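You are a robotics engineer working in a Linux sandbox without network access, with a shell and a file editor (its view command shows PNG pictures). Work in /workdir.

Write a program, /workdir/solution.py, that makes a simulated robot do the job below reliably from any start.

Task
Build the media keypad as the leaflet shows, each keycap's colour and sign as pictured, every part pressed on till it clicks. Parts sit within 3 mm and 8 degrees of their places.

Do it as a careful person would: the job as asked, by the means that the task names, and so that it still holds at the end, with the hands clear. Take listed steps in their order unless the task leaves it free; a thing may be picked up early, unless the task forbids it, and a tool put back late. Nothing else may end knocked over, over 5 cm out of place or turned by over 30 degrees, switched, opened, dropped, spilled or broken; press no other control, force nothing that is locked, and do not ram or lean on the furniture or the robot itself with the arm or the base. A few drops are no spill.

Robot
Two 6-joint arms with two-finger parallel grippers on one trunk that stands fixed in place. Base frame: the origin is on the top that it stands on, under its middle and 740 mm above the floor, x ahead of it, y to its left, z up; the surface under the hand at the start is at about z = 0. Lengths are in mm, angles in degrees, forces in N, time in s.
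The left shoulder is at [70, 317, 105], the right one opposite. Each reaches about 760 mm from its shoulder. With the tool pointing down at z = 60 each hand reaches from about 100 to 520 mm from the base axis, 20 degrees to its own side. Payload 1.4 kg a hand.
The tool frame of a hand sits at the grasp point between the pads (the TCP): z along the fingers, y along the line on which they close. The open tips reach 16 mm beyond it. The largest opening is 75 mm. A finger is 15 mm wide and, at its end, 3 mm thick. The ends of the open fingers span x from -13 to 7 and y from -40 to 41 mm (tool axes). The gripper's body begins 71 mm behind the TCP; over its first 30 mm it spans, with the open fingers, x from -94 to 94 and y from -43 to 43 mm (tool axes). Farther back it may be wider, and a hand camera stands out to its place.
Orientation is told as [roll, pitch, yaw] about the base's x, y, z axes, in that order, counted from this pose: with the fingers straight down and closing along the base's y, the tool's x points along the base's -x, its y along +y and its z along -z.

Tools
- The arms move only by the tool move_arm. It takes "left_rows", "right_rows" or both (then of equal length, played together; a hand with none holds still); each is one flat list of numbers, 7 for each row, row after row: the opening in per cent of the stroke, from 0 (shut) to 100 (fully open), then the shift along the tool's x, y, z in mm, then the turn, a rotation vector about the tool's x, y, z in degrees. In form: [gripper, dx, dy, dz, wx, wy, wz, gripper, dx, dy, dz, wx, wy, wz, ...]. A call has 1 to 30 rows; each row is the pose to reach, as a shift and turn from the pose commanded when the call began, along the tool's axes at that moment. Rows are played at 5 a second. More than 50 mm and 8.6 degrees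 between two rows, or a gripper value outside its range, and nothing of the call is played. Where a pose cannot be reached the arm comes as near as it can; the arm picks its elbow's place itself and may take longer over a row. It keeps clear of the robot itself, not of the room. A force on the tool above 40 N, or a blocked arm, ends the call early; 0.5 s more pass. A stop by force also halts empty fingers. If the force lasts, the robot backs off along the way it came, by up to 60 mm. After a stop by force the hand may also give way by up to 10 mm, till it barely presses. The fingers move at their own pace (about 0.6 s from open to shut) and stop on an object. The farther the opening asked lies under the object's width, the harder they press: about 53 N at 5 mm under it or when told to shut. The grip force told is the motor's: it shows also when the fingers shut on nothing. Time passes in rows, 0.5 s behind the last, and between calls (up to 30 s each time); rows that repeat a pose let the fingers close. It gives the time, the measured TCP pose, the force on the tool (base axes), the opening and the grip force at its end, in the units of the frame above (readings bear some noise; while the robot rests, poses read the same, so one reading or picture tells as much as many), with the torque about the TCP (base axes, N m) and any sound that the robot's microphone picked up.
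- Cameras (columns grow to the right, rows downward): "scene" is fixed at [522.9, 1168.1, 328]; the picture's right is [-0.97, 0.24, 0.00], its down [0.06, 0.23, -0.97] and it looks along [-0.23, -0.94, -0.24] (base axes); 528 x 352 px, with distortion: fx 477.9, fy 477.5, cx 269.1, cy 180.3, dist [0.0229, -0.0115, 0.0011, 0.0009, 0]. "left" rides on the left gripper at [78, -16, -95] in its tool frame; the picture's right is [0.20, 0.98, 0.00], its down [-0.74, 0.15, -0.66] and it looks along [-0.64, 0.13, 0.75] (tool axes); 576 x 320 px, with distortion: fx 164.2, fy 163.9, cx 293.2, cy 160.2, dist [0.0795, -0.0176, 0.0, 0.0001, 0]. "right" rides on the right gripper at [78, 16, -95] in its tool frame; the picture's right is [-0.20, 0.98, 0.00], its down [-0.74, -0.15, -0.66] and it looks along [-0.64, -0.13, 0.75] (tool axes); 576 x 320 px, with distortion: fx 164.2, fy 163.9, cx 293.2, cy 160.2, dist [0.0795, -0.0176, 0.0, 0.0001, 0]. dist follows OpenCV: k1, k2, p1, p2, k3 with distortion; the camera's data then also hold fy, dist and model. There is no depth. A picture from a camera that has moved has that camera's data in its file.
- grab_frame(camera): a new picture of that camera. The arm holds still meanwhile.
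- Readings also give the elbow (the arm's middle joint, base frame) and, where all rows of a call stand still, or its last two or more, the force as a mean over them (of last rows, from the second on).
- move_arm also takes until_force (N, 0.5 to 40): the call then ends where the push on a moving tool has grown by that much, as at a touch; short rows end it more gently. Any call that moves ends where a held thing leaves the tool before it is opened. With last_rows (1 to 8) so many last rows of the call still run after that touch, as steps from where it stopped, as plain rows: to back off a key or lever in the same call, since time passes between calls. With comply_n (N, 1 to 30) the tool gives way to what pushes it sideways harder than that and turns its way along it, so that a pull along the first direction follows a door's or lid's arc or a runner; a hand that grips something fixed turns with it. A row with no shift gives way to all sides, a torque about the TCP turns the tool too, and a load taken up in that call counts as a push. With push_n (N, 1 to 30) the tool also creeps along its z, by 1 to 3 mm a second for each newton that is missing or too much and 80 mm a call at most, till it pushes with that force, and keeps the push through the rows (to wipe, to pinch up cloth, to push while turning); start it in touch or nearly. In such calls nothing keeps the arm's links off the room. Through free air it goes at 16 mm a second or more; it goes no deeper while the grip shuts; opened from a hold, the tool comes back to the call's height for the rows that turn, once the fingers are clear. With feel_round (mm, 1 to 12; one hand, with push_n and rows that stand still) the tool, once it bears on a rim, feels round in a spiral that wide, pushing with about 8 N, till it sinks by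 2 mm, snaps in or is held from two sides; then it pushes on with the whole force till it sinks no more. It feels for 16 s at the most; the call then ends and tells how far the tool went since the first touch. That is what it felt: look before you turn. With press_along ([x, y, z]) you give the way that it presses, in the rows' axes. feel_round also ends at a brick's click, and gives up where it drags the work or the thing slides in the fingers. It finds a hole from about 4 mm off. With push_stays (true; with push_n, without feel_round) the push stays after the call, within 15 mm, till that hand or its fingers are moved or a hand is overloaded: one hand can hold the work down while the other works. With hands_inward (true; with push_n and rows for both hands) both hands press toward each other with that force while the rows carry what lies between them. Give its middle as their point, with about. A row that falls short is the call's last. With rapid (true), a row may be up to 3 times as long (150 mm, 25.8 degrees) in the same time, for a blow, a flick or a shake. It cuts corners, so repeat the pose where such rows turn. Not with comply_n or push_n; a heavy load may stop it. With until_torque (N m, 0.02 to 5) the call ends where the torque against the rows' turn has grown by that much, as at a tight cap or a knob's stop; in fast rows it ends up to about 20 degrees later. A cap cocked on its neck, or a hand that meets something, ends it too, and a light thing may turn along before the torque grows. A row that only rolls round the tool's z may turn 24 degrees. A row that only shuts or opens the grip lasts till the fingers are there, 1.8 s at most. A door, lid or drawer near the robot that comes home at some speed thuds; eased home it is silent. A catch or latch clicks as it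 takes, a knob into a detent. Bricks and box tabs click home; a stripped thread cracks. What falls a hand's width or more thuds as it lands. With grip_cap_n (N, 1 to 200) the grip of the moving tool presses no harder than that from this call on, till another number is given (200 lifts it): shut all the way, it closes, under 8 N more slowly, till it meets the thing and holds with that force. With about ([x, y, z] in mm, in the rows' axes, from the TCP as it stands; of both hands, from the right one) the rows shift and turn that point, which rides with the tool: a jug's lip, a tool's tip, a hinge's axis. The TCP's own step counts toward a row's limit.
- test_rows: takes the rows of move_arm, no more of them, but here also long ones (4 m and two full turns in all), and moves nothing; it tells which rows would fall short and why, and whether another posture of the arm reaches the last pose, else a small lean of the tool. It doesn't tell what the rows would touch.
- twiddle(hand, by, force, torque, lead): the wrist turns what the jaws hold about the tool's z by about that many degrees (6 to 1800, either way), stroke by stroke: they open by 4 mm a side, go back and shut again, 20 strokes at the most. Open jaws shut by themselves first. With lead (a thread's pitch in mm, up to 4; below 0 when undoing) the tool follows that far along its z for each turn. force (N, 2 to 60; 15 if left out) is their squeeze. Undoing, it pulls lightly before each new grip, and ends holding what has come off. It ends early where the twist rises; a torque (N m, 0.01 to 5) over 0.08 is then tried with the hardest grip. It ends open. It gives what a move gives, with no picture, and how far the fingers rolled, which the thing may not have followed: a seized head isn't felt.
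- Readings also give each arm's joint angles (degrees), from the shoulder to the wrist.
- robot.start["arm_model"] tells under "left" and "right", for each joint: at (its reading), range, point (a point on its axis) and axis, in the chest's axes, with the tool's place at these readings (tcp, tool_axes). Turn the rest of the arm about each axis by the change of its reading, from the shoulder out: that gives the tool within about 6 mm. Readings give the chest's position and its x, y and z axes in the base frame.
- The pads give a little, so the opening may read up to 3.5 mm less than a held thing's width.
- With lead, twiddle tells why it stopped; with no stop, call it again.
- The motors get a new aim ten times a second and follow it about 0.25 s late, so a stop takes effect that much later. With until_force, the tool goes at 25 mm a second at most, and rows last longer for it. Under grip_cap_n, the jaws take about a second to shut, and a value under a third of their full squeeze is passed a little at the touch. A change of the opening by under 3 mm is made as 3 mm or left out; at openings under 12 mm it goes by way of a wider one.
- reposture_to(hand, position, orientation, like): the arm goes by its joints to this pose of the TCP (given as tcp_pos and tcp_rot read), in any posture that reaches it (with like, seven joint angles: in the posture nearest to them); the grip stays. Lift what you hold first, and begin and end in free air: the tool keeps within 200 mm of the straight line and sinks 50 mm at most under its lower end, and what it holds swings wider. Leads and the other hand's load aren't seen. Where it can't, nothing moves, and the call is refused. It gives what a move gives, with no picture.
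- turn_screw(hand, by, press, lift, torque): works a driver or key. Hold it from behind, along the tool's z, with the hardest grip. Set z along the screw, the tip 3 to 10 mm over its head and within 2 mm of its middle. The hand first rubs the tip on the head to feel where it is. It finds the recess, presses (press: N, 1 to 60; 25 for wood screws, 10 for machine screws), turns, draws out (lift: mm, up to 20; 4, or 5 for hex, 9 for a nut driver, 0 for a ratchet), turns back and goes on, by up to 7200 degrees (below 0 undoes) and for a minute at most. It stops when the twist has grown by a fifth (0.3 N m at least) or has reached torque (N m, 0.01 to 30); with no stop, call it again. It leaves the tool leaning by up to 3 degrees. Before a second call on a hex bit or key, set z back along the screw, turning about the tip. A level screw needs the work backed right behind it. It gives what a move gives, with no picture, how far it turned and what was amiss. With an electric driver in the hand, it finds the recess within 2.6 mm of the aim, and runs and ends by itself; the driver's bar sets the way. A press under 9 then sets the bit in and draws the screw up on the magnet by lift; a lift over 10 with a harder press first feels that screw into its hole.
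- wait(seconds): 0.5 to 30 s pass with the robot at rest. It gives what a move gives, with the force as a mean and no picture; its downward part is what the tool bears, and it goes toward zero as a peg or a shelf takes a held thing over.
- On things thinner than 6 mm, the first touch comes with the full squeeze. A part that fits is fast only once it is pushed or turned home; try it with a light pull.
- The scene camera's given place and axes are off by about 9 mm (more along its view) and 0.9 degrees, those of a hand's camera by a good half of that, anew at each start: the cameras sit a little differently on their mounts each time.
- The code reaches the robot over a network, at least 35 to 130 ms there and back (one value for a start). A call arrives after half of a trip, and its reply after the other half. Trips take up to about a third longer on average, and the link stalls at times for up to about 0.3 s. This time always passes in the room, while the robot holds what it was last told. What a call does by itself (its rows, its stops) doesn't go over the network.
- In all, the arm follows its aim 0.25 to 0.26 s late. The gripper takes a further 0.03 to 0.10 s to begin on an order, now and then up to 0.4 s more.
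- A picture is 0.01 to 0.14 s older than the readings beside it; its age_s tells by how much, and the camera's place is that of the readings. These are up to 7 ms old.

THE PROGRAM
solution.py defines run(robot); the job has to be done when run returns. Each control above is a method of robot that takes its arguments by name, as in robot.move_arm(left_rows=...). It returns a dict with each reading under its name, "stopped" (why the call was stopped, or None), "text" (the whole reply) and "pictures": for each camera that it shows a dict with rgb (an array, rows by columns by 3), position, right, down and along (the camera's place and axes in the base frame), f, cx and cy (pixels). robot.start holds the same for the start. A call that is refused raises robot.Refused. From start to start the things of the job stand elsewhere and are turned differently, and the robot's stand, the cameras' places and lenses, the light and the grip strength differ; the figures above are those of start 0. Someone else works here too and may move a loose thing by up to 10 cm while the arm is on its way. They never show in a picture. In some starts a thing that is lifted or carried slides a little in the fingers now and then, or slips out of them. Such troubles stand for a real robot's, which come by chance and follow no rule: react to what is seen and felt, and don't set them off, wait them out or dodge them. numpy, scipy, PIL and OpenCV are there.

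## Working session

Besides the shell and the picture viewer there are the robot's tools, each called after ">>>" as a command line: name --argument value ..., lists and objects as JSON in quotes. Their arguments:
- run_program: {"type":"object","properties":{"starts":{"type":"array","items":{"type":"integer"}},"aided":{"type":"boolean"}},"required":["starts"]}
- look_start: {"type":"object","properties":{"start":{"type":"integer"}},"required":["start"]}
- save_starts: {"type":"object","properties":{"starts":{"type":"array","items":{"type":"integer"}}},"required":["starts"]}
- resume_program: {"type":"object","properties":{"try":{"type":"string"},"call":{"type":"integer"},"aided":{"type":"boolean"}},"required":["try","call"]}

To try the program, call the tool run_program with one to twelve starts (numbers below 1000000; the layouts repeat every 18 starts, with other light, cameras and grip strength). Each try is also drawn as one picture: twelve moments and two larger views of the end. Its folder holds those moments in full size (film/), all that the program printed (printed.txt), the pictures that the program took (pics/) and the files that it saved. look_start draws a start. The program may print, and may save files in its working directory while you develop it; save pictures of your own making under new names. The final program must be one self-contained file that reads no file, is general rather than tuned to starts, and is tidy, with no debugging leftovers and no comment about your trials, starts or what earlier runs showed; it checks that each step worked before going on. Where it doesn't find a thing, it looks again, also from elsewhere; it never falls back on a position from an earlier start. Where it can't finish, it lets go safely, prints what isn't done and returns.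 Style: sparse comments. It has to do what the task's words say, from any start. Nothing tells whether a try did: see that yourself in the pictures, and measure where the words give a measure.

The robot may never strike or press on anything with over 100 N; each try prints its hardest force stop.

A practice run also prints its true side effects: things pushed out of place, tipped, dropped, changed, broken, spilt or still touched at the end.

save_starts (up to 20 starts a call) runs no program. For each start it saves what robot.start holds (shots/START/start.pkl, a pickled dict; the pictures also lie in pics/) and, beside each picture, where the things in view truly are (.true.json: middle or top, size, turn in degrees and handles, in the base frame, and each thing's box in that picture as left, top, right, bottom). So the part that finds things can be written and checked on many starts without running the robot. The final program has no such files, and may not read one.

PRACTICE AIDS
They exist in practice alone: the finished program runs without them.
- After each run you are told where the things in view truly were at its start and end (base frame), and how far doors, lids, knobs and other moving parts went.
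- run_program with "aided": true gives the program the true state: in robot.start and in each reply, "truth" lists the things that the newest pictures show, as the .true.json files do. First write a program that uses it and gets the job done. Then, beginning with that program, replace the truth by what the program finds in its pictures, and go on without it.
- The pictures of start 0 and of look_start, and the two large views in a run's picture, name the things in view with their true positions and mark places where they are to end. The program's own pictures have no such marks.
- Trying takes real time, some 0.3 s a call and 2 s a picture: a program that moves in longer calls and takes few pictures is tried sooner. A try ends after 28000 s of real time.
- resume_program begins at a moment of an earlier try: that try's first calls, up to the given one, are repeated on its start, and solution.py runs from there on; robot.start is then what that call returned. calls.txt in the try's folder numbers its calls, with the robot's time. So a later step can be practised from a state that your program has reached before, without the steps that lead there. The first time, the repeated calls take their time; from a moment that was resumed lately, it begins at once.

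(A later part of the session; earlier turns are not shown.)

```bash
cd /workdir && cat src/e_hand.py src/f_kinds.py
```

```text
PLAY = np.array([0.21, 0.52, 0.48, 0.24, 0.26, 0.24])
STRAIGHT = 52.0


class Sight:
    """The case or the holder as one view shows it, in the hand's frame."""

    def __init__(self, name, height, view, fit):
        self.name, self.height, self.q, self.side = name, height, view.q, view.side
        self.seen, self.information, self.cost = inverse(view.hand) @ fit.pose, fit.information, fit.cost / fit.area


class Gauge:
    """Learns from flat things on the table how the true arm differs from its readings."""

    def __init__(self, arm):
        self.arm, self.marks = arm, {}
        self.state = np.r_[0, -1, 0, 0, 0, 0, 0, 0.06, 0.08, 0.7, 0, 0, 0.14, 0, 0, 0, 0.08, 0.08, -2.2, 1.5, 0, -0.2, 0, 0]
        self.spread = np.diag(np.r_[0, [2.0] * 5, 0, 0.08, 0.1, 0.3, 0.2, 0, 0.04, 0, 0, 0.03, 0.05, 0.04,
                                    [1.2] * 3, [0.3] * 3] ** 2)

    def bend(self, q, side):
        return self.state[:6] + self.state[6:12] * self.arm.weight(q) - self.state[12:18] * side

    def flange(self):
        return nudge(np.eye(4), self.state[18:24])

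    def hand(self, q, side):
        return self.arm.pose(q + self.bend(q, side)) @ self.flange()

    def mark(self, name):
        x, y, z, yaw = self.state[self.marks[name]]
        return shift(x, y, z) @ spin(0, 0, yaw)

    def rates(self, q, side, point):
        """How each unknown shifts and turns the hand at a point, and how each joint does."""
        hand, J = self.hand(q, side), self.arm.rates(q + self.bend(q, side), point)[1]
        R, H = hand[:3, :3], np.zeros((6, len(self.state)))
        H[:, :18] = np.hstack([J, J * self.arm.weight(q), -J * side])
        H[:3, 18:21], H[3:, 21:24] = R, R
        H[:3, 21:24] = np.radians(cross(R.T, point - hand[:3, 3])).T
        return H, J

    def agreed(self, views):
        """The gauge taught by those views, one sight of each, that agree best; and their number."""
        options = [(0, 0, self)]
        for first, sights in enumerate(views):
            for lead in sights:
                score, count, gauge = 0, 0, self
                for choices in [[lead]] + views[first + 1:] + views[:first]:
                    steps = [(*gauge.taught(sight), sight) for sight in choices]
                    steps = [(2 - (surprise / 6) ** 2 - 5 * min(sight.cost, 0.3), taught)
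                             for taught, surprise, sight in steps if surprise < 6.5]
                    if steps:
                        gain, gauge = max(steps, key=lambda step: step[0])
                        score, count = score + gain, count + 1
                options.append((score, count, gauge))
        return max(options, key=lambda option: option[0])[:0:-1]

    def taught(self, sight):
        """The gauge after a sight, and how unlikely that sight was, in standard deviations."""
        gauge = copy.copy(self)
        gauge.marks = dict(self.marks)
        return gauge, gauge.learn(sight)

    def learn(self, sight):
        name, q, side, seen = sight.name, sight.q, sight.side, sight.seen
        if name not in self.marks:
            pose = self.hand(q, side) @ seen
            self.marks[name] = np.arange(4) + len(self.state)
            self.state = np.r_[self.state, pose[:2, 3], sight.height, heading(pose[:3, 0])]
            self.spread = np.pad(self.spread, (0, 4))
            self.spread[self.marks[name], self.marks[name]] = np.array([100, 100, 0.3, 30]) ** 2
        before = self.state.copy()
        for _ in range(3):
            pose = self.hand(q, side) @ seen
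            H, J = self.rates(q, side, pose[:3, 3])
            H[[0, 1, 2, 5], self.marks[name]] = -1
            noise = 4 * np.linalg.inv(sight.information + 1e-3 * np.eye(6)) + 0.07 ** 2 * J @ J.T
            noise += np.diag(np.repeat([0.4, 0.15], 3) ** 2)
            surprise = offset(self.mark(name), pose) + H @ (self.state - before)
            total = H @ self.spread @ H.T + noise
            gain = self.spread @ H.T @ np.linalg.inv(total)
            self.state = before + gain @ surprise
        self.spread = self.spread - gain @ total @ gain.T
        return math.sqrt(surprise @ np.linalg.solve(total, surprise))


class Hand:
    """The left hand: where it truly is, how to move it, and what its camera sees."""

    def __init__(self, robot):
        self.robot, self.arm = robot, Arm(robot.start)
        self.gauge = Gauge(self.arm)
        self.q, self.lag, self.side, self.opening = self.arm.rest, np.zeros(6), np.zeros(6), 75.0
        self.snapped, self.barred = False, []
        self.note(robot.start, self.q)
        view = View(robot.start["pictures"]["left"])
        self.lens, self.balance, self.mount = view.lens, None, None
        self.drawn_mount = inverse(self.arm.pose(self.q)) @ view.pose

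    def note(self, reply, aim):
        R = Rotation.from_euler("xyz", reply["left_tcp_rot"], degrees=True).as_matrix() @ np.diag([-1.0, 1, -1])
        self.reply, self.width = reply, reply["left_width"]
        self.force = np.array(reply.get("left_mean force") or reply["left_force"])
        self.blocked = self.force[2] > 2.2
        self.snapped |= any(sound in str(reply.get("heard")) for sound in ("snap", "click"))
        self.follow(frame(R, reply["left_tcp_pos"]), np.array(reply["left_joint angles"])[Arm.JOINTS], aim)

    def follow(self, tool, rough, aim):
        q = self.arm.solve(tool, rough)
        q = rough if q is None or np.abs(q - rough).max() > 1 else q
        self.side = np.clip(self.side + (q - self.q) / 0.15, -1, 1)
        trail = np.where(np.abs(q - self.q) > 0.15, np.sign(q - self.q), aim - q)
        self.q, self.lag = q, np.clip(trail, -PLAY, PLAY)

    @property
    def pose(self):
        return self.gauge.hand(self.q, self.side)

    @property
    def give(self):
        """How far the arm yields to each newton that presses on the hand from below."""
        return 0.036 * float(np.square(self.arm.rates(self.q)[1][2]).sum())

    def joints(self, pose, near=None):
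        """The readings at which the hand is at that pose, or None."""
        q = self.arm.solve(pose @ inverse(self.gauge.flange()), near)
        return None if q is None else q - self.gauge.bend(q, 0)

    def rows(self, poses):
        steps = [inverse(poses[0]) @ pose for pose in poses[1:]]
        return [float(v) for step in steps for v in (self.opening / 0.75, *step[:3, 3], *turn_vector(step))]

    def clears(self, pose):
        """Asks the robot whether the arm keeps off its own body at a pose near the shoulder."""
        inward = (self.arm.root - pose[:3, 3]) * (1, 1, 0)
        if norm(inward) > 230:
            return True
        q = self.joints(shift(*unit(inward) * 3) @ raised(pose, -5))
        if q is None or any(np.abs(q - other).max() < 2.5 for other in self.barred):
            return False
        rows = self.rows([self.arm.pose(between) for between in np.linspace(self.q + self.lag, q, 5)])
        if "no clear posture" in self.robot.test_rows(left_rows=rows)["text"]:
            self.barred.append(q)
            return False
        return True

    def send(self, aims, sunk=None, **options):
        """Commands joint angles; a hand that bears on something has its command sunk into it, which is taken back."""
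        sunk = self.blocked * min(self.force[2], 6) * self.give if sunk is None else sunk
        aims = aims + aims[-1:] * (4 if aims[-1][2] < STRAIGHT else 0)
        for first in range(0, len(aims), 24):
            poses = [raised(self.arm.pose(self.q + self.lag), -sunk * (first == 0))]
            for aim in aims[first:first + 24]:
                step = offset(self.arm.pose(aim), poses[-1])
                count = int(max(norm(step[:3]) / 47, norm(step[3:]) / 8)) + 1
                poses += [nudge(poses[-1], step * (i + 1) / count) for i in range(count)]
            self.note(self.robot.move_arm(left_rows=self.rows(poses), **options), aim)
            if self.reply["stopped"]:
                return False
        return True

    def aims(self, stations, stride):
        """Commands that lead through these joint angles, leading each joint by its play."""
        aims, last = [self.q + self.lag], self.q - self.gauge.state[12:18] * self.side
        for q in stations:
            way = np.where(np.abs(q - last) > 0.04, np.sign(q - last), 0)
            lead = way * (PLAY + self.gauge.state[12:18])
            still = np.clip(aims[-1], last - 1.5 * PLAY, last + 1.5 * PLAY)
            start, aim = np.where(way, last + lead, still), np.where(way, q + lead, still)
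            steps = [self.arm.rates(between)[1] @ (aim - start) for between in np.linspace(start, aim, 3)]
            rows = [max(norm(step[:3]) / stride, norm(step[3:]) / 6.5) for step in steps]
            rows.append(np.abs(aim - start)[1:4].max() / (2.5 if min(start[2], aim[2]) < STRAIGHT else 6))
            count = int(max(rows)) + 1
            aims += list(np.linspace(start, aim, count + 1)[1:])
            last = np.where(way, q, last)
        return aims[1:]

    def go(self, poses, stride=30, rest=0, **options):
        stations = [self.joints(pose) for pose in poses]
        if any(self.arm.room(q) < 0 for q in stations):
            return False
        aims = self.aims(stations, stride)
        return self.send(aims + aims[-1:] * rest, **options)

    def creep(self, pose, point, weights):
        """The small step of the fewest joints that brings a point of the hand there; the others rest mid-play."""
        now, slack = self.pose, self.gauge.state[12:18]
        J = self.arm.rates(self.q + self.gauge.bend(self.q, self.side), place(now, point))[1] * weights[:, None]
        error = offset(pose @ shift(*point), now @ shift(*point)) * weights
        options = []
        for used in itertools.product((0, 1), repeat=6):
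            A = J * used
            step = np.linalg.solve(A.T @ A + 0.05 * np.eye(6), A.T @ error)
            lead = (np.sign(step) * (PLAY + slack) - slack * self.side) * used
            risk = np.linalg.norm(J, axis=0) * (0.2 * np.abs(lead - self.lag) + 0.03) * used
            options.append((norm(A @ step - error) ** 2 + norm(risk) ** 2 + 9 * (not any(used)), step + lead))
        return self.q + min(options, key=lambda option: option[0])[1]

    def settle(self, pose, sideways=0.6, upright=1.0, tries=6, point=(2, 0, 16)):
        """Creeps up on a pose until a point of the hand is where it belongs."""
        weights = np.array([1, 1, sideways / upright, 0.4, 0.4, 0.4])
        for _ in range(tries):
            error = offset(pose @ shift(*point), self.pose @ shift(*point))
            if norm(error[:2]) < sideways and abs(error[2]) < upright and norm(error[3:]) < 2.2:
                return True
            if not (self.go([pose]) if norm(error) > 12 else self.send([self.creep(pose, point, weights)])):
                break
        return False

    def slant(self, point):
        """How a point moves for each millimetre that the shoulder alone lowers it."""
        rate = self.arm.rates(self.q, point)[1][:3, 1]
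        return rate / -rate[2]

    def sink(self, depth, rolls=(0, 0)):
        """Lowers the hand by the shoulder alone, which keeps the other joints' play out of it; then rolls it."""
        lag = self.lag * self.blocked
        lag[1] = max(lag[1], PLAY[1])
        turned = np.eye(6)[1] * depth / -self.arm.rates(self.q)[1][2, 1]
        aims = list(np.linspace(self.q + lag, self.q + lag + turned, int(depth / 3) + 2)[1:])
        return self.send(aims + [aims[-1] + np.eye(6)[5] * roll for roll in rolls], 0)

    def wiggle(self, force):
        """Rolls to and fro while bearing down, so that a part slides down a chamfer."""
        return self.sink(max(force - self.force[2], 0) * self.give, (3, 3, -3, -3) * 3 + (0, 0, 0))

    def ease(self):
        """Takes back a push without moving."""
        for _ in range(4):
            if self.force[2] > 3:
                self.stay(3, min(0.8 * self.give * self.force[2], 40))

    def stay(self, rows, sunk=0, **options):
        return self.send([self.q + self.lag] * rows, sunk, **options)

    def grip(self, opening):
        self.opening = opening
        self.stay(3)

    def look(self):
        if self.q[2] < STRAIGHT:
            self.stay(2)  # A nearly straight arm is slow to come to rest.
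        view = View(self.robot.grab_frame(camera="left")["pictures"]["left"], self.lens, self.balance)
        self.follow(view.pose @ inverse(self.drawn_mount), self.q, self.q + self.lag)
        view.q, view.side, self.balance = self.q, self.side, view.balance
        if self.mount is None:
            self.find_fingers(view)
        self.locate(view).hide(finger_pieces(self.width, more=1.0), view.hand)
        return view

    def locate(self, view):
        view.hand = self.gauge.hand(view.q, view.side)
        view.pose = view.hand @ self.mount
        return view

    def find_fingers(self, view):
        """Measures where the camera sits on the hand."""
        view.pose = self.drawn_mount
        fit = Fit(Model(finger_pieces(self.width)), [view], np.eye(4), (5, 0.1), ((8, 8), (4, 8), (2, 6), (1, 8)))
        # The pads meet things a little beyond the fingers' visible ends.
        self.mount = shift(0.8, 0, -1.2) @ inverse(fit.pose) @ self.drawn_mount


class Kind:
    """A sort of part: its shape, its looks, the ways it can lie and where it is held."""

    def __init__(self, name, model, looks, rests, core, tips, fold=1, foot=0.0, home=0, never=None, enough=0.3):
        self.name, self.model, self.fold, self.foot, self.never, self.enough = name, model, fold, foot, never, enough
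        self.upper = Model([piece for piece in model.pieces if piece.high[2] > 0])
        self.low, self.high = model.corners.min(0), model.corners.max(0)
        self.middle, self.radius = (self.low + self.high) / 2, norm(self.high - self.low) / 2
        self.rests, self.home = [spin(*rest) for rest in rests], spin(home, 0, 0)[2, :3]
        self.core, self.tips, self.marks = core, tips, model.pieces[1:] if name.endswith("keycap") else []
        self.stable = self.rests[1:] if home else self.rests
        disc, ring = circle(9, 8, n=6), circle(9, 2 * self.radius + 10)
        self.probes = [(look, weight * sign, points) for look, weight in looks.items()
                       for sign, points in ((1, disc), (-1, ring))]

    def bottom(self, pose):
        return place(pose, self.model.corners)[:, 2].min()

    def centre(self, pose):
        return place(pose, self.middle)

    def sighted(self, pose, eye, spot, floor, sunk=False):
        """The pose shifted to lie on a floor, on the line of sight to a spot."""
        height = floor + self.centre(pose)[2] - (pose[2, 3] if sunk else self.bottom(pose))
        return shift(*eye + (spot - eye) * (height - eye[2]) / (spot[2] - eye[2]) - self.centre(pose)) @ pose

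    def settled(self, pose):
        """The pose it falls into when let go on the table, and by how many degrees."""
        ups = [(rest @ spin(0, 0, a))[2, :3] for rest in self.stable for a in range(0, 360, 360 // self.fold)]
        fall = min((swing(pose[:3, :3] @ up, Z) for up in ups), key=norm)
        pose = nudge(pose, np.r_[0, 0, 0, fall])
        return shift(0, 0, -self.bottom(pose)) @ pose, norm(fall)

    def read(self, view, pose):
        """The evidence for a keycap's sign in each quarter turn, and how plainly any sign shows."""
        y, x = np.nonzero(view.outline([Piece([oblong(self.high[2], 10.5)], "mask")], pose) * view.valid)
        eye = inverse(pose) @ view.pose
        if len(x) < 12 or eye[2, 3] < 0.25 * norm(eye[:3, 3]):
            return np.zeros(4), 0.5
        taps = np.array([(*tap, 0) for tap in itertools.product(np.arange(-1.2, 1.3, 0.4), repeat=2)])
        weights = np.exp(-np.square(taps).sum(1))
        rays = (view.lens.rays[y, x, None] + taps / view.lens.f) @ eye[:3, :3].T
        spots = (eye[:3, 3] + rays * (self.high[2] - eye[2, 3]) / rays[..., 2:])[..., :2]
        slopes = np.linalg.qr(np.c_[np.ones(len(x)), spots.mean(1)])[0]
        plain = np.eye(len(x)) - slopes @ slopes.T
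        bright = view.rgb[y, x].mean(1)
        seen = plain @ bright * (-1 if self.marks[0].paints[0] == "ink" else 1)
        slips = np.array(list(itertools.product(np.arange(-1.5, 1.6, 0.3), repeat=2)))
        cells, matches = np.clip(np.int32((spots + slips[:, None, None]) * 10 + 120), 0, 239), []
        for quarter in range(4):
            sign = np.zeros((240, 240), np.uint8)
            for mark in self.marks:
                cv2.fillConvexPoly(sign, np.int32(place(spin(0, 0, 90 * quarter), mark.points)[:, :2] * 10 + 120), 1)
            drawn = sign[cells[..., 1], cells[..., 0]] @ weights @ plain
            matches.append(max((drawn @ seen / (np.linalg.norm(drawn, axis=1) * norm(seen) + 1e-6)).max(), 0))
        contrast = seen.std() / bright.mean()
        return -np.log(1.01 - np.square(matches)), float(ramp(max(matches), 0.55, 0.75) * ramp(contrast, 0.03, 0.08))


SWITCH = Kind("switch", switch_model(), {"red": 1, "grey": 1, "other": 1}, [(0, 0, 0), (79, 0, 0), (113, 0, 0)],
              core=(15.6, 15.6, 2.8), tips=0.2, fold=4, foot=6.2)
CAPS = [Kind(colour + " keycap", cap_model(colour), {colour: 1},
             [(0, 0, 0), (105, 0, 0), (-105, 0, 0), (0, 105, 0), (0, -105, 0), (180, 0, 0)],
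             core=(18, 18, 4.4), tips=2.0, never="red" if colour == "white" else None, enough=0.25)
        for colour in SIGNS]
DISPLAY = Kind("display", display_model(), {"black": 1, "other": 0.5},
               [(0, 0, 0), (24, 0, 0), (90, 0, 0), (-90, 0, 0), (-59, 0, 0), (180, 0, 0), (0, 90, 0), (0, -90, 0)],
               core=(34, 20, 9.8), tips=3.0, foot=6.6, home=15, enough=0.25)
KNOB = Kind("knob", knob_model(), {"copper": 1}, [(0, 0, 0), (90, 0, 0)], core=(22, 22, 13.3), tips=4.0, fold=24,
            enough=0.62)
KINDS = [SWITCH, *CAPS, DISPLAY, KNOB]


class Site:
    """A part's place in the case, with heights above it: where the part catches, below which it is surely inside,
    above which it has surely missed, where it meets the rim, where it clears its neighbours, and where it is aimed."""

    def __init__(self, name, kind, at, seat, heights, fine):
        self.name, self.kind, self.pose, self.at, self.fine = name, kind, shift(*at, seat), at, fine
        self.catch, self.inside, self.doubt, self.entry, self.clear, self.watch = heights
        self.pieces = [piece.moved(self.pose) for piece in kind.upper.pieces]

    def holds(self, part, case):
        """Whether a part that was seen stands upright in this place."""
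        seat = case @ self.pose
        pose = self.kind.sighted(part.pose, part.eye, part.centre, seat[2, 3] + 0.8, True)
        step = offset(pose, seat)
        return norm(step[:2]) < 2.8 and pose[2, 2] > 0.98 and abs(wrap(step[5], 360 / self.kind.fold)) < 10


SITES = [Site(f"switch {i + 1}", SWITCH, at, 0.0, (1.7, 3.4, 3.4, 6.2, 8.7, 10.7), 0.6) for i, at in enumerate(HOLES)]
SITES += [Site(kind.name, kind, at, 6.6, (1.0, 2.8, 5.5, 3.7, 11.5, 13.5), 0.8) for kind, at in zip(CAPS, HOLES)]
SITES += [Site("display", DISPLAY, SLOT_BODY, 0.0, (5.0, 3.4, 6.1, 6.6, 9.5, 33), 0.45),
          Site("knob", KNOB, SHAFT, 1.0, (1.0, 5.3, 8.5, 10.2, 13, 15), 0.8)]


class Part:
    """A loose part, where it is thought to lie."""

    def __init__(self, kind, pose):
        self.kind, self.merit, self.votes = kind, 1.0, np.zeros(4)
        self.lay(pose)

    def lay(self, pose):
        self.pose, self.centre, self.block = pose, self.kind.centre(pose), prism(place(pose, self.kind.model.corners))

    def refine(self):
        return self


class Sighting(Part):
    """A part as one view shows it: the best of all the ways it could lie at a spot."""

    def __init__(self, kind, view, spot, floors, tumbled):
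        self.kind, self.view, self.eye, self.leans, self.merit = kind, view, view.pose[:3, 3], False, 0
        self.refined = False
        self.rests, self.votes = kind.rests if tumbled or not kind.marks else kind.rests[:1], np.zeros(4)
        self.ground = ["table"] + ["orange"] * (kind is not KNOB)
        self.ground += ["tray"] * any(height in (TRAY_FLOOR, CASE_HEIGHT) for height, _ in floors)
        self.around = spot + np.array(circle(-7, 2 * kind.radius + 10) + circle(9, 2 * kind.radius + 10))
        self.spot, self.patches = spot, {floor: Patch(view, self.model(floor), self.around, 1, self.ground) for floor in floors}
        trials = self.tried(self.rests[:1], 15)
        if self.merit < max(0.5, kind.enough):
            self.tried(self.rests[1:], 30, trials)

    def tried(self, rests, step, trials=()):
        """Slides the part over the picture in each way of lying, and takes the best."""
        kind, view, spot, trials = self.kind, self.view, self.spot, list(trials)
        reach = int(view.lens.f * 0.6 * kind.radius / norm(spot - self.eye)) + 1
        for (floor, patch), rest in itertools.product(self.patches.items(), rests):
            span = 360 // kind.fold if abs(rest[2, 2]) > 0.999 else 360
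            for yaw in range(0, span, step) if rest[2, 2] > 0.999 or not floor[1] else ():
                pose = kind.sighted(spin(0, 0, yaw) @ rest, self.eye, spot, *floor)
                score, slid = patch.slide(pose, reach)
                pose = kind.sighted(pose, self.eye, view.beneath(view.pixels(spot) + slid, spot[2]), *floor)
                trials.append((score, pose, floor))
        trials.sort(key=lambda trial: -trial[0])
        if trials:
            self.take(*trials[0][1:])
        return trials

    def model(self, floor):
        return self.kind.upper if floor[1] else self.kind.model

    def take(self, pose, floor):
        kind = self.kind
        self.lay(pose)
        self.floor, self.merit = floor, self.patches[floor].merit(pose)
        if kind.never:
            top = place(pose, circle(kind.high[2], 4))
            self.merit -= float(self.view.sample(self.view.looks[kind.never], top[None]).mean())

    def fit(self, pose, floor, tilt, plan):
        guess = self.kind.sighted(pose, self.eye, self.kind.centre(pose), *floor)
        fit = Fit(self.model(floor), [self.view], guess, (8, 8, 0.2 + tilt / 20, tilt, tilt, 30), plan,
                  around=self.around, ground=self.ground)
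        fit.floor = floor
        fit.cost += 0.1 * fit.area * (fit.pose[2, 2] < 0.8) - 0.5 * fit.patches[0].slide(fit.pose, 0)[0]
        return fit

    def refine(self):
        """Fits the likeliest different poses closely, at rest and leaning."""
        if self.refined:
            return self
        self.refined = True
        trials, chosen = self.tried(self.rests, 15), []
        for upright in (True, False):
            group = []
            for _, pose, floor in trials:
                if len(group) < 6 and (pose[2, 2] > 0.8) == upright and all(
                        floor != other or norm(offset(pose, near)[3:]) > 25 for near, other in group):
                    group.append((pose, floor))
            chosen += group
        fits = sorted((self.fit(*trial, 1, ((1, 8),)) for trial in chosen), key=lambda fit: fit.cost)
        resting = fits[0]
        for _ in range(2):
            fits = [self.fit(fit.pose, fit.floor, 15, ((1, 6),)) for fit in fits[:4]]
        leaning = min(fits, key=lambda fit: fit.cost)
        self.leans = (leaning.cost < resting.cost - 0.12 * resting.area - 8
                      and angle(leaning.pose[2, :3], resting.pose[2, :3]) > 7)
        fit = leaning if self.leans else resting
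        self.take(fit.pose, fit.floor)
        if self.kind.marks:
            votes, plainness = self.kind.read(self.view, fit.pose)
            self.votes, self.merit = np.roll(votes, -votes.argmax()), self.merit * plainness
            self.lay(fit.pose @ spin(0, 0, 90 * votes.argmax()))
        return self
```

```bash
cd /workdir && cat dev/o.sh dev/lib.py dev/calls.py dev/view.py dev/f1.py dev/x0.py dev/rec.py dev/mk.sh; cat src/g_room.py src/f_things.py
```

```text
#!/bin/bash
# o.sh RUN [from] [to] : log lines between calls
awk -F'[][]' -v a=${2:-16} -v b=${3:-9999} '$2>=a && $2<=b' /workdir/runs/$1/out.txt | grep -v "${V:-track\|hold step\|eased}" | cut -c1-${W:-135}
import os; os.environ["OPENBLAS_NUM_THREADS"]="1"
import sys,pickle,time
sys.path.insert(0,'/workdir/dev')
import view as V
for f in ('a_geom','b_models','c_fit','d_arm','d_view','e_hand','f_kinds','f_things','g_room','h_survey','i_plan','j_job'): exec(open(f'/workdir/src/{f}.py').read(),globals())
np.set_printoptions(precision=2,suppress=True,linewidth=170)
cv2.setNumThreads(1)
_l={}

class PView:
    def __init__(s,pic,pose=None):
        k=(pic['f'],pic['cx']); 
        if k not in _l: _l[k]=Lens(pic)
        s.lens=_l[k]; s.rgb=pic['rgb'].astype(np.float32)
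        s.pose=frame(squared(np.c_[pic['right'],pic['down'],pic['along']]),pic['position']) if pose is None else pose
        s.valid=np.ones(s.lens.shape,np.float32); s.ground=s.valid.copy(); s.light=1.0
    def pixels(s,P): return s.lens.project(place(inverse(s.pose),P))
def toolT(r): return frame(Rotation.from_euler('xyz',r['left_tcp_rot'],degrees=True).as_matrix()@np.diag([-1.,1,-1]),r['left_tcp_pos'])
def show(fit,k=4,i=0):
    p=fit.patches[i]; m,w,dr,_,_=p.compare(fit.pose)
    im=np.hstack([p.rgb,dr*(0.3+0.7*w[...,None]),128+2*m*w[...,None]]).clip(0,255).astype(np.uint8)
    return cv2.resize(im[::-1,::-1],None,fx=k,fy=k,interpolation=cv2.INTER_NEAREST)
def calibrate(build,g,groups,poses,free,rounds=5,soft=30,sig=1.0,rot=0.05,every=3,P0=None):
    """groups: list of lists of views sharing one pose; build(g) or build(g,view)"""
    g=np.array(g,float); g0=g.copy(); poses=list(poses); n=len(free); P0=P0 or list(poses)
    B=(lambda g,k:build(g,k)) if build.__code__.co_argcount==2 else (lambda g,k:build(g))
    for it in range(rounds):
        S=np.eye(n)/sig**2; b=(g0-g)[free]/sig**2; tot=0; back=[]
        for k,vs in enumerate(groups):
            H=np.zeros((n+6,n+6)); r=np.zeros(n+6)
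            for v in vs:
                m=B(g,v); ms=[]
                for j in free:
                    gg=g.copy(); gg[j]+=0.1; ms.append(B(gg,v))
                p=Patch(v,m,poses[k],7); e,w,_,_,cl=p.compare(poses[k]); use=(w>0)&(cl<0.995)
                J=[]
                for mm in ms:
                    p.model=mm; J.append((e-p.compare(poses[k])[0])[use]/0.1)
                p.model=m
                for j in range(6):
                    h=0.1 if j<3 else 0.1*57/m.radius
                    J.append((e-p.compare(nudge(poses[k],np.eye(6)[j]*h))[0])[use]/h)
                J=np.stack(J,-1); er=(e[use]**2).sum(1)/soft**2; W=1/(1+er)/NOISE**2
                JW=(J*W[:,None,None]).reshape(-1,n+6); H+=JW.T@J.reshape(-1,n+6); r+=JW.T@e[use].ravel(); tot+=np.log1p(er).sum()
            K=np.diag([.05]*3+[rot]*3); r[n:]+=K@offset(P0[k],poses[k])
            Hi=np.linalg.inv(H[n:,n:]+K); S+=H[:n,:n]-H[:n,n:]@Hi@H[n:,:n]; b+=r[:n]-H[:n,n:]@Hi@r[n:]; back.append((Hi,H[n:,:n],r[n:]))
        d=np.linalg.solve(S+0.5*np.eye(n),b)*1.3; g[free]+=d
        poses=[nudge(T,Hi@(1.3*r-Hc@d)) for T,(Hi,Hc,r) in zip(poses,back)]
        if it%every==0 or it==rounds-1: print(it,round(tot),g,flush=True)
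    print('sd',np.sqrt(np.diag(np.linalg.inv(S))))
    return g,poses
def wire(v,m,T,k=4):
    im=cv2.resize(v.rgb.astype(np.uint8),None,fx=k,fy=k,interpolation=cv2.INTER_CUBIC)
    for p in m.pieces:
        u=(v.pixels(place(T,p.points))+.5)*k-.5
        for a,b in p.edges: cv2.line(im,tuple(u[a].astype(int)),tuple(u[b].astype(int)),(255,0,0) if p.paints[0]!='mask' else (0,0,255))
    return im[::-1,::-1]
exec(open('/workdir/dev/rec.py').read())
LAY=pickle.load(open('/workdir/dev/layouts.pkl','rb'))
def tr(s,name,z=0): return [shift(o[1],o[2],z)@spin(0,0,o[4]) for o in LAY[s%18] if o[0]==name]
DOWN=spin(0,180,0); BIG=((8,6),(4,6),(2,5),(1,8))
class Replay:
    """walks a log, keeping a Hand's state"""
    def __init__(s,run):
        s.D=V.load(run); s.start=s.D['start']; s.h=Hand(s); s.i=0; s.tags={n[0]:n[1:] for n in s.D['notes']}
    def grab_frame(s,camera): return s.D['log'][s.i][2]
    def __iter__(s):
        for s.i,(n,k,o) in enumerate(s.D['log']):
            if n=='grab_frame':
                if 'left' in o['pictures']: yield s.i+1,s.tags.get(s.i+1,(None,))[0]
            elif 'left_tcp_pos' in o: s.h.note(o,s.h.q)
def repose(h,v):
    v.hand=h.gauge.hand(v.q,v.side); v.pose=v.hand@h.mount; return v
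import glob
def TL(s):
    return LAY[s%18]
def surveyed(run):
    """Survey with all logged views; gauge learnt from case and holder; M maps truth to gauge frame"""
    R=Replay(run); s=int(run.split('start')[1]); S=Survey(R); R.h=S.hand; S.truth={}; S.calls=[]
    for n,t in (('case','keypad case'),('holder','switch holder')): S.set(n,(tr(s,t) or [S.seek(n,[S.scene])])[0] if n=='case' else HOLD(s,R),50)
    for c,tag in R:
        v=S.look(); v.call=c; k=len(S.views)
        for t in R.D['log'][c-1][2].get('truth',[]):
            if k<14: S.truth.setdefault(t['name'],{})[tuple(np.round(np.array(t['centre'])/12))]=t
        if k<=4: S.measure('case',case_model(),CASE_HEIGHT,v)
        elif k<=7:
            if 'holder' not in S.gauge.marks:
                p=S.places['holder']; S.set('holder',p if abs(wrap(heading(p[:3,0])+135))<90 else p@spin(0,0,180))
            S.measure('holder',holder_model(),12,v)
    for v in S.views: S.hand.locate(v)
    S.M=level(S.gauge.mark('case')@inverse(tr(s,'keypad case',CASE_HEIGHT)[0]),0); S.s=s; S.run=run
    S.truth={k:list(v.values()) for k,v in S.truth.items()}
    return S
RUNS=[d.split('/')[-1] for d in sorted(glob.glob('/workdir/runs/01[67]_*'))]

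def HOLD(s,R):
    for n,k,o in R.D['log']:
        for t in o.get('truth',[]):
            if t['name']=='switch holder': return shift(*t['centre'][:2],0)@spin(0,0,t['yaw'])
class Halt(BaseException): pass
def rerun(run,upto):
    """runs the try's own program against its log, up to a call; gives its namespace and job"""
    D=V.load(run); ns={}; cwd=os.getcwd(); os.makedirs('/tmp/rr',exist_ok=True); os.chdir('/tmp/rr')
    exec(open(f'/workdir/runs/{run}/solution.py').read(),ns)
    class Fake:
        start=D['start']; Refused=Exception; i=0
        def __getattr__(s,name):
            def call(**k):
                if Fake.i>=upto: raise Halt
                Fake.i+=1; assert D['log'][Fake.i-1][0]==name,(Fake.i,name); return D['log'][Fake.i-1][2]
            return call
    try: ns['run'](Fake())
    except Halt: pass
    os.chdir(cwd); return ns,ns['_R'][0].job
def state(run,call,D=None):
    """the job as it stood at a picture, with today's code"""
    R=Replay.__new__(Replay); R.D=D or V.load(run); R.start=R.D['start']; J=Job(R); S=J.survey
    st=[n[2] for n in R.D['notes'] if n[1]=='state' and n[0]==call][0]; h=S.hand
    h.gauge.state,h.gauge.spread,h.gauge.marks=st['gauge']; h.mount=st['mount']; h.q,h.side,h.width=st['q'],st['side'],st['width']; h.balance=st['balance']
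    S.seated=SITES[:0]+[s for s in SITES if s.name in st['seated']]; S.probes['case']=case_probes(min(len(S.seated),6)); S.green=st.get('green',S.green)
    for n,p in st['places'].items(): S.set(n,p)
    K={k.name:k for k in KINDS}
    S.room.parts=[Part(K[n],p) for n,p in st['parts']]
    if st['held']: S.held=Held(K[st['held'][0]],st['held'][1])
    h.stay=lambda *a,**k: True
    R.i=call-1; v=S.look(); v.truth=R.D['log'][call-1][2].get('truth',[]); return J,v
import sys; import view as V, numpy as np
np.set_printoptions(precision=1,suppress=True,linewidth=200)
L=V.load(sys.argv[1])['log']
for c in range(int(sys.argv[2]),int(sys.argv[3])+1):
    n,k,o=L[c-1]
    if n!='move_arm': print(c,n); continue
    r=np.array(k['left_rows']).reshape(-1,7)
    print(c,len(r),r[-1],{a:b for a,b in k.items() if a!='left_rows'} or '','pos',o['left_tcp_pos'],'q',np.array(o['left_joint angles'])[[0,1,3,4,5,6]],'F',o.get('left_mean force') or o['left_force'],o.get('stopped') or '',o.get('heard') or '')
import sys,pickle,cv2,numpy as np
def load(run): return pickle.load(open(f'/workdir/runs/{run}/log.pkl','rb'))
def sheet(ims,cols,path='/workdir/dev/v.png'):
    h=max(i.shape[0] for i in ims); w=max(i.shape[1] for i in ims)
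    ims=[cv2.copyMakeBorder(i,0,h-i.shape[0],0,w-i.shape[1],0) for i in ims]
    while len(ims)%cols: ims.append(np.zeros_like(ims[0]))
    g=np.vstack([np.hstack(ims[i:i+cols]) for i in range(0,len(ims),cols)])
    cv2.imwrite(path,np.ascontiguousarray(g[:,:,::-1]))
def lab(im,t):
    im=np.ascontiguousarray(im).copy(); cv2.putText(im,str(t),(3,14),0,0.5,(255,0,255),1); return im
def zoom(im,x,y,w,h,k):
    return cv2.warpAffine(im,np.array([[k,0,-(x-w/2)*k],[0,k,-(y-h/2)*k]],float),(int(w*k),int(h*k)),flags=cv2.INTER_CUBIC)
if __name__=='__main__':
    L=load(sys.argv[1])['log']
    idx=[int(a) for a in sys.argv[2:]] or range(len(L))
    sheet([lab(L[i]['pic']['rgb'][::-1,::-1],f"{i} {L[i]['tag']}") for i in idx],3)
def proj(pic,P):
    P=np.atleast_2d(P)-pic['position']; z=P@pic['along']; x=P@pic['right']/z; y=P@pic['down']/z
    k1,k2,p1,p2,k3=pic['dist']; r=x*x+y*y; m=1+k1*r+k2*r*r
    return np.c_[pic['cx']+pic['f']*(x*m+2*p1*x*y+p2*(r+2*x*x)),pic['cy']+pic['fy']*(y*m+p1*(r+2*y*y)+2*p2*x*y)]
def pics(run):
    return [(i+1,o['pictures']['left']['rgb']) for i,(n,k,o) in enumerate(load(run)['log']) if n=='grab_frame' and 'left' in o['pictures']]
def crops(run,calls,cols=4,w=110,h=90,k=4,dy=0,dx=0):
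    P=dict(pics(run)); sheet([lab(zoom(np.ascontiguousarray(P[c][::-1,::-1]),283+dx,185+dy,w,h,k),c) for c in calls],cols)
def work(job): job.work()
_out=open('out.txt','w'); _t0=_tm.process_time(); _R=[None]
def print(*a,**k):
    _out.write('[%d] '%len(_R[0].log)+' '.join(str(x) for x in a)+'\n'); _out.flush()
def show(fit,k=3,i=0):
    p=fit.patches[i]; m,w,dr,_,_=p.compare(fit.pose)
    im=np.hstack([p.rgb,dr*(0.3+0.7*w[...,None]),128+2*m*w[...,None]]).clip(0,255).astype(np.uint8)
    return cv2.resize(im[::-1,::-1],None,fx=k,fy=k,interpolation=cv2.INTER_NEAREST)
def keep(tag,fit): _R[0].note('fit',tag,show(fit,1))
def after(cls,name):
    def deco(f):
        old=getattr(cls,name)
        def new(s,*a,**k):
            r=old(s,*a,**k); f(s,r,*a,**k); return r
        setattr(cls,name,new)
    return deco
def A(v,n=1): return '['+' '.join('%.*f'%(n,x) for x in v)+']'
def tell(near,r=35):
    for n,k,o in _R[0].log[::-1]:
        if n=='grab_frame':
            return ' '.join('%s%s y%d t%d;'%(t['name'][:6],A(t['centre'],0),t['yaw'],t['tilt']) for t in o.get('truth',[]) if norm(np.array(t['centre'][:2])-near[:2])<r and t['name'] not in('keypad case','switch holder','keycap tray'))
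_fit=Survey.fit
def fit(s,*a,**k): s.tracked=_fit(s,*a,**k); return s.tracked
Survey.fit=fit
@after(Gauge,'agreed')
def _(s,r,views): print('agreed',r[1],'of',len(views),[A([x.cost*100 for x in v],0) for v in views[-1:]])
@after(Survey,'begin')
def _(s,r): print('survey',{n:A([*p[:2,3],heading(p[:3,0])],0) for n,p in s.places.items()},[(p.kind.name[:3],A(p.centre[:2],0),round(float(p.merit),1)) for p in s.room.parts],'cpu %d'%(_tm.process_time()-_t0))
@after(Survey,'find')
def _(s,r,name): print('found',name,A([*s.places[name][:2,3],heading(s.places[name][:3,0])],0))
_track=Survey.track
def track(s,name,view,*a):
    old=s.places[name]; r=_track(s,name,view,*a)
    print('   track',name,(A(offset(s.places[name],old)[[0,1,2,5]])+' mis %.0f'%s.tracked.misfit) if r else 'FAILED')
    return r
Survey.track=track
@after(Job,'examine')
def _(s,p,view,kind,near):
    print('  examine',p and '%s y%d t%d m%.2f fl%s lean%d moved %.1f'%(A(p.centre),heading(p.pose[:3,0]),angle(p.pose[:3,2],Z),p.merit,p.floor,p.leans,norm(p.centre-near)),tell(near,25))
@after(Job,'approach')
def _(s,r,site): g=r[1]; print('  grasp c%.1f p%d sk%d o%.0f cov%d drop %s'%(g.cost,g.pitch,g.skew,g.opening,g.cover(),g.drop and round(g.drop,1)),'r%d'%norm((g.pose[:3,3]-s.room.arm.root)[:2]))
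@after(Job,'feel')
def _(s,r,*a):
    if not s.survey.held or norm((s.hand.pose-s.survey.places['case'])[:2,3])>60: print('  feel',r and round(r,1),'F%.0f'%s.hand.force[2])
_mh=Job.measure_hold
def mh(s,view,*a):
    h=s.survey.held; old=h.pose; _mh(s,view,*a); d=offset(h.pose,old); print('   hold step',A(d[:3]),A(d[3:]),'at',A(h.pose[:3,3]),'w %.1f'%s.hand.width,'sure',h.sure)
Job.measure_hold=mh
@after(Held,'reread')
def _(s,r,v):
    if r: print('  SIGN TURNED',A(s.votes))
_to=Job.touch_off
def to(s,*a):
    old=s.survey.held.pose; r=_to(s,*a); print('  touch off',r,A(offset(s.survey.held.pose,old)[:3])); return r
Job.touch_off=to
after(Job,'offer')(lambda s,r,*a: print('  offer %.1f'%r,'snap' if s.hand.snapped else ''))
after(Job,'press')(lambda s,r,*a: print('  press',r,'snap' if s.hand.snapped else ''))
@after(Planner,'put_down')
def _(s,r,site,held): print('  put down at',A(r[1][:2,3],0),'tilt hand %d part %d'%(angle(r[0][:3,2],-Z),angle((r[0]@held.pose)[:3,2],Z)))
_send=Hand.send
def send(s,*a,**k):
    r=_send(s,*a,**k); rp=s.reply
    if rp.get('stopped') or rp.get('heard'): print('   !!',rp.get('stopped'),rp.get('heard'),'F',A(s.force),'w',s.width)
    if k.get('push_n'): where(s,'push %s'%k['push_n'])
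    return r
def where(s,tag):
    J=_R[0].job; site=SITES[min(len(J.survey.seated),len(SITES)-1)]
    if 'case' in J.survey.places:
        T=inverse(J.survey.places['case']@site.pose)@s.pose; h=J.survey.held
        if norm(T[:2,3])<15: print('    ',tag,('part '+A(place(T@h.pose,(0,0,-h.kind.foot))+Z*h.kind.foot)+' t%.0f'%angle((T@h.pose)[:3,2],Z)) if h else 'tip '+A(place(T,(1.85,0,16.8))-Z*site.kind.high[2]),'F%.0f'%s.force[2])
Hand.send=send
after(Hand,'settle')(lambda s,r,*a: where(s,'settled' if r else 'unsettled'))
after(Hand,'sink')(lambda s,r,*a: where(s,'wiggled' if len(a)>1 else 'sink'))
after(Hand,'ease')(lambda s,r,*a: where(s,'eased'))
_mount=Job.mount
def mount(s,site): print('==',site.name,'t %.0f cpu %d'%(s.hand.reply.get('time',0),_tm.process_time()-_t0)); _mount(s,site)
Job.mount=mount
def run(robot):
    robot=_R[0]=Rec(robot)
    try:
        robot.job=Job(robot); work(robot.job)
    except BaseException:
        import traceback; print(traceback.format_exc()[-900:] if len(robot.log)<=LIMIT else 'LIMIT')
    robot.save()
_look=Survey.look
def look(s):
    h=s.hand; bal=h.balance; v=_look(s)
    _R[0].note('state',dict(gauge=(h.gauge.state.copy(),h.gauge.spread.copy(),dict(h.gauge.marks)),mount=h.mount,q=h.q,side=h.side,width=h.width,balance=bal,
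        seated=[x.name for x in s.seated],places=dict(s.places),parts=[(p.kind.name,p.pose) for p in s.room.parts],held=s.held and (s.held.kind.name,s.held.pose)))
    return v
Survey.look=look
_send2=Hand.send
def send(s,*a,**k):
    if len(_R[0].log)>LIMIT: raise KeyboardInterrupt
    return _send2(s,*a,**k)
Hand.send=send; LIMIT=1100
import pickle as _pk, time as _tm
np.set_printoptions(precision=2,suppress=True,linewidth=190)
class Rec:
    def __init__(s,robot):
        s._r=robot; s.start=robot.start; s.Refused=robot.Refused; s.log=[]; s.notes=[]
    def __getattr__(s,name):
        f=getattr(s._r,name)
        def call(**kw):
            o=f(**kw); s.log.append((name,kw,o)); return o
        return call
    def note(s,*a): s.notes.append((len(s.log),)+a)
    def save(s): _pk.dump(dict(start=s.start,log=s.log,notes=s.notes),open('log.pkl','wb'))
def read_pose(r): return frame(Rotation.from_euler('xyz',r['left_tcp_rot'],degrees=True).as_matrix()@np.diag([-1.,1,-1]),r['left_tcp_pos'])
#!/bin/bash
cd /workdir; cat src/[a-y]_*.py dev/rec.py dev/x0.py dev/$1.py > solution.py; python -c "compile(open('solution.py').read(),'s','exec')"
def finger_points():
    """One finger's surface, with y counted outward from its pad."""
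    points = []
    for z in (16.8, 13, 10, 7, 4, 0, -5, -12, -20, -30, -42, -52):
        back, front, inner, outer, rear = (np.interp(z, FINGER[:, 0], column) for column in FINGER.T[1:])
        for share in np.linspace(0, 1, 5 if z > 5 else 7):
            x = front + (back - front) * share
            points += [(x, inner, z), (x, outer + (rear + 1 - outer) * share, z)]
    return np.array(points)


def box_points(low, high, counts):
    return np.array(list(itertools.product(*(np.linspace(*ends) for ends in zip(low, high, counts)))))


TIPS = finger_points()
BODY = np.vstack([box_points((-94, -43, -150), (-20, 43, -71), (3, 3, 3)),
                  box_points((-20, -60, -101), (30, 60, -66), (2, 4, 2)),
                  box_points((64, -30, -110), (94, -2, -80), (2, 2, 2)),
                  circle(-170, 120, n=8), circle(-240, 120, n=8)])
OUTLINE = np.vstack([BODY, box_points((-4, -20, 16), (8, 20, 16), (2, 2, 1)), oblong(-50, 72, 90, (-28, 0))])
HEADROOM = 50.0


def fingers_at(*widths):
    return np.vstack([TIPS * (1, side, 1) + (0, side * width / 2, 0) for width in widths for side in (1, -1)])


class Block:
    """A box that the hand keeps clear of."""

    def __init__(self, pose, low, high, margin=0.0):
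        low, high = np.array(low, float), np.array(high, float)
        self.pose = pose @ shift(*(low + high) / 2)
        self.inward, self.half, self.margin = inverse(self.pose), (high - low) / 2, margin

    def gap(self, points):
        beyond = np.abs(place(self.inward, points)) - self.half
        return float((np.linalg.norm(np.maximum(beyond, 0), axis=1) + np.minimum(beyond.max(1), 0)).min()) - self.margin

    def under(self, points, aside):
        """The height of an upright block, widened a little, beneath each point."""
        within = (np.abs(place(self.inward, points))[:, :2] < self.half[:2] + aside).all(1)
        return within * (self.pose[2, 3] + self.half[2])


def prism(points):
    (x, y), (w, d), yaw = cv2.minAreaRect(np.float32(points[:, :2]))
    return Block(shift(x, y, 0) @ spin(0, 0, yaw), (-w / 2, -d / 2, 0), (w / 2, d / 2, points[:, 2].max()))


def gap(blocks, points):
    return min(block.gap(points) for block in blocks)


class Room:
    """What stands on the table, and the ways past it."""

    def __init__(self, hand):
        self.hand, self.arm, self.low, self.parts = hand, hand.arm, {}, []
        self.tall = {"pole": Block(np.eye(4), (-1, -1, 0), (1, 1, 600), 52),
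                     "base": Block(shift(*self.arm.root), (-1, -1, 0), (1, 1, 165), 66)}
        self.dice = np.random.default_rng(0)

    def allows(self, q, pose, slack=0.0):
        return (self.arm.room(q) > 4 - slack / 3 and 14 - slack < q[2] < 147 + slack / 2
                and gap(self.tall.values(), place(pose, OUTLINE)) > -slack)

    def reaches(self, *poses):
        return all(self.allows(self.hand.joints(pose), pose) for pose in poses)

    def blocks(self, near, without=None):
        blocks = sum(self.low.values(), [part.block for part in self.parts if part is not without])
        return [block for block in blocks if block.gap([near]) < 170]

    @staticmethod
    def headroom(blocks, points, aside):
        """How far the points can go straight down."""
        points = points[points[:, 2] < points[:, 2].min() + 40]
        return float((points[:, 2] - np.max([0 * points[:, 2]] + [b.under(points, aside) for b in blocks], 0)).min())

    def floor(self, point):
        tops = [self.low[name][0] for name in ("case", "holder", "tray") if name in self.low]
        return max([0.0] + [2 * top.half[2] for top in tops if top.gap([np.r_[point[:2], 2]]) < 0])

    def floors(self, kind, eye, spot):
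        """What a part seen at a spot could lie on, and whether it would be sunk into it."""
        floors = []
        for height in (0, TRAY_FLOOR, HOLDER_HEIGHT, CASE_HEIGHT):
            point = eye + (spot - eye) * (height + 6 - eye[2]) / (spot[2] - eye[2])
            if any(abs(self.floor(point + aside) - height) < 0.1 for aside in circle(0, 10, n=6)):
                floors += [(height, sunk) for sunk in (False, True) if not sunk or kind.foot and height > 10]
        return floors or [(0, False)]

    def unhidden(self, view, spot):
        """The view without those pixels of the holder that may lie in front of a spot beside it."""
        if "holder" not in self.low or not -5 < self.low["holder"][0].gap([spot * (1, 1, 0.6)]) < 30:
            return view
        view, rays = copy.copy(view), view.lens.rays @ view.pose[:3, :3].T
        distance = np.hypot(rays[..., 0], rays[..., 1]) * (HOLDER_HEIGHT - view.pose[2, 3]) / np.minimum(rays[..., 2], -0.05)
        nearer = distance < norm((spot - view.pose[:3, 3])[:2]) + 3
        orange = cv2.morphologyEx(np.uint8(view.looks["orange"] > 0.5), cv2.MORPH_OPEN, np.ones((5, 5), np.uint8))
        view.valid = view.valid * ~(nearer & (cv2.dilate(orange, np.ones((3, 3), np.uint8)) > 0))
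        return view

    def above(self, pose, load=()):
        """The pose lifted until the fingertips and their load pass over everything low."""
        lowest = place(pose, np.vstack([OUTLINE, *load]))[:, 2].min()
        return shift(0, 0, max(HEADROOM - lowest, 0)) @ pose

    def route(self, start, goal, load):
        """Joint stations that lead to a goal, no lower and no nearer to tall things than its ends are; or None."""
        points, ends = np.vstack([OUTLINE, *load]), [self.hand.gauge.hand(q, 0) for q in (start, goal)]
        floor = min([HEADROOM] + [place(pose, points)[:, 2].min() for pose in ends]) - 4
        slack = 6 + max(-gap(self.tall.values(), place(ends[0], OUTLINE)), 0)

        def free(a, b):
            poses = ((q, self.hand.gauge.hand(q, 0)) for q in np.linspace(a, b, int(np.abs(b - a).max() / 3) + 3)[1:-1])
            return all(self.allows(q, pose, slack) and place(pose, points)[:, 2].min() > floor for q, pose in poses)

        if free(start, goal):
            return [goal]
        for spread in np.linspace(2, 25, 400):
            via = start + (goal - start) * self.dice.uniform(0.2, 0.8) + self.dice.normal(0, spread, 6)
            if self.arm.room(via) > 2 and free(via, goal) and free(start, via):
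                return [via, goal]
        return None

    def lift(self, load=()):
        """Straight up out of the low things, as far as the arm reaches."""
        hand = self.hand
        for share in (1, 0.7, 0.4):
            pose = nudge(hand.pose, share * offset(self.above(hand.pose, load), hand.pose))
            if pose[2, 3] < hand.pose[2, 3] + 4:
                return True
            if self.allows(hand.joints(pose), pose, 8):
                return hand.go([pose], stride=14)
        return True

    def travel(self, pose, load=()):
        hand, goal = self.hand, self.hand.joints(pose)
        stations = goal is not None and self.lift(load) and self.route(hand.q, goal, load)
        if not stations:
            return False
        aims = hand.aims(stations, 34)
        return hand.send(aims + aims[-1:])

    def lookout(self, point, distance, yaw, pitch, beyond, load):
        """A pose near the one asked from which the hand's camera sees a point well, or None."""
        facing = shift(*point) @ spin(0, 0, heading(point - self.arm.root))
        options = itertools.product(range(-20, 41, 10), (1, 0.6, 0), (0, 40, 80, -40), (0, 25, -25, 70, -70))
        for lean, share, back, aside in sorted(options, key=lambda o: abs(o[0] - pitch) + abs(yaw) * (1 - o[1]) / 2
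                                               + abs(o[2]) / 3 + abs(o[3])):
            pose = (facing @ shift(-back, 0, 0) @ spin(0, -lean, 0) @ spin(0, 0, yaw * share + aside)
                    @ shift(beyond, 0, distance) @ DOWN)
            pose = self.above(pose, load)
            if self.reaches(pose):
                return pose
        return None
def at_height(z, places):
    return [(x, y, z) for x, y in places]


def case_probes(filled=0):
    holes = at_height(CASE_HEIGHT, HOLES[filled:] + [SLOT])
    plain = at_height(CASE_HEIGHT, [(x, y) for x in (14, 54) for y in (-20, 0, 20)] + [(x, 0) for x, _ in HOLES[:3]])
    return [("grey", 1, border(CASE_HEIGHT, 118, 78)), ("grey", -0.5, border(CASE_HEIGHT, 140, 100)),
            ("table", 0.5, border(0, 146, 106)), ("grey", 0.5, plain), ("dark", -0.5, plain),
            ("dark", len(holes) / 7, holes)]


def holder_probes():
    return [("orange", 1, border(12, 192, 88, 8)), ("orange", -1, border(12, 218, 114, 8))]


def tray_probes():
    return [("grey", 1, border(6, 214, 114, 8)), ("table", 1, border(4, 244, 144, 8)),
            ("paper", -0.5, border(6, 150, 90, 4))]


def leaflet_face():
    """The printed face's frame in the leaflet's own: x along its foot, y up its slope."""
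    return shift(0, -96, 0) @ spin(63, 0, 0)


def leaflet_probes():
    def face(xs, ys):
        return place(leaflet_face(), [(x, y, 0) for x in xs for y in ys])

    foot, low, high = np.linspace(-200, 200, 11), (6, 22, 42, 68), (100, 160, 220, 280)
    return [("table", -1, face(foot, [7])), ("table", 1, [(x, -105, 0) for x in foot]),
            ("table", -1, face((-203, 203), low)), ("table", 1, face((-217, 217), low)),
            ("paper", 0.7, face((-203, 203), high)), ("paper", -0.7, face((-218, 218), high))]
```

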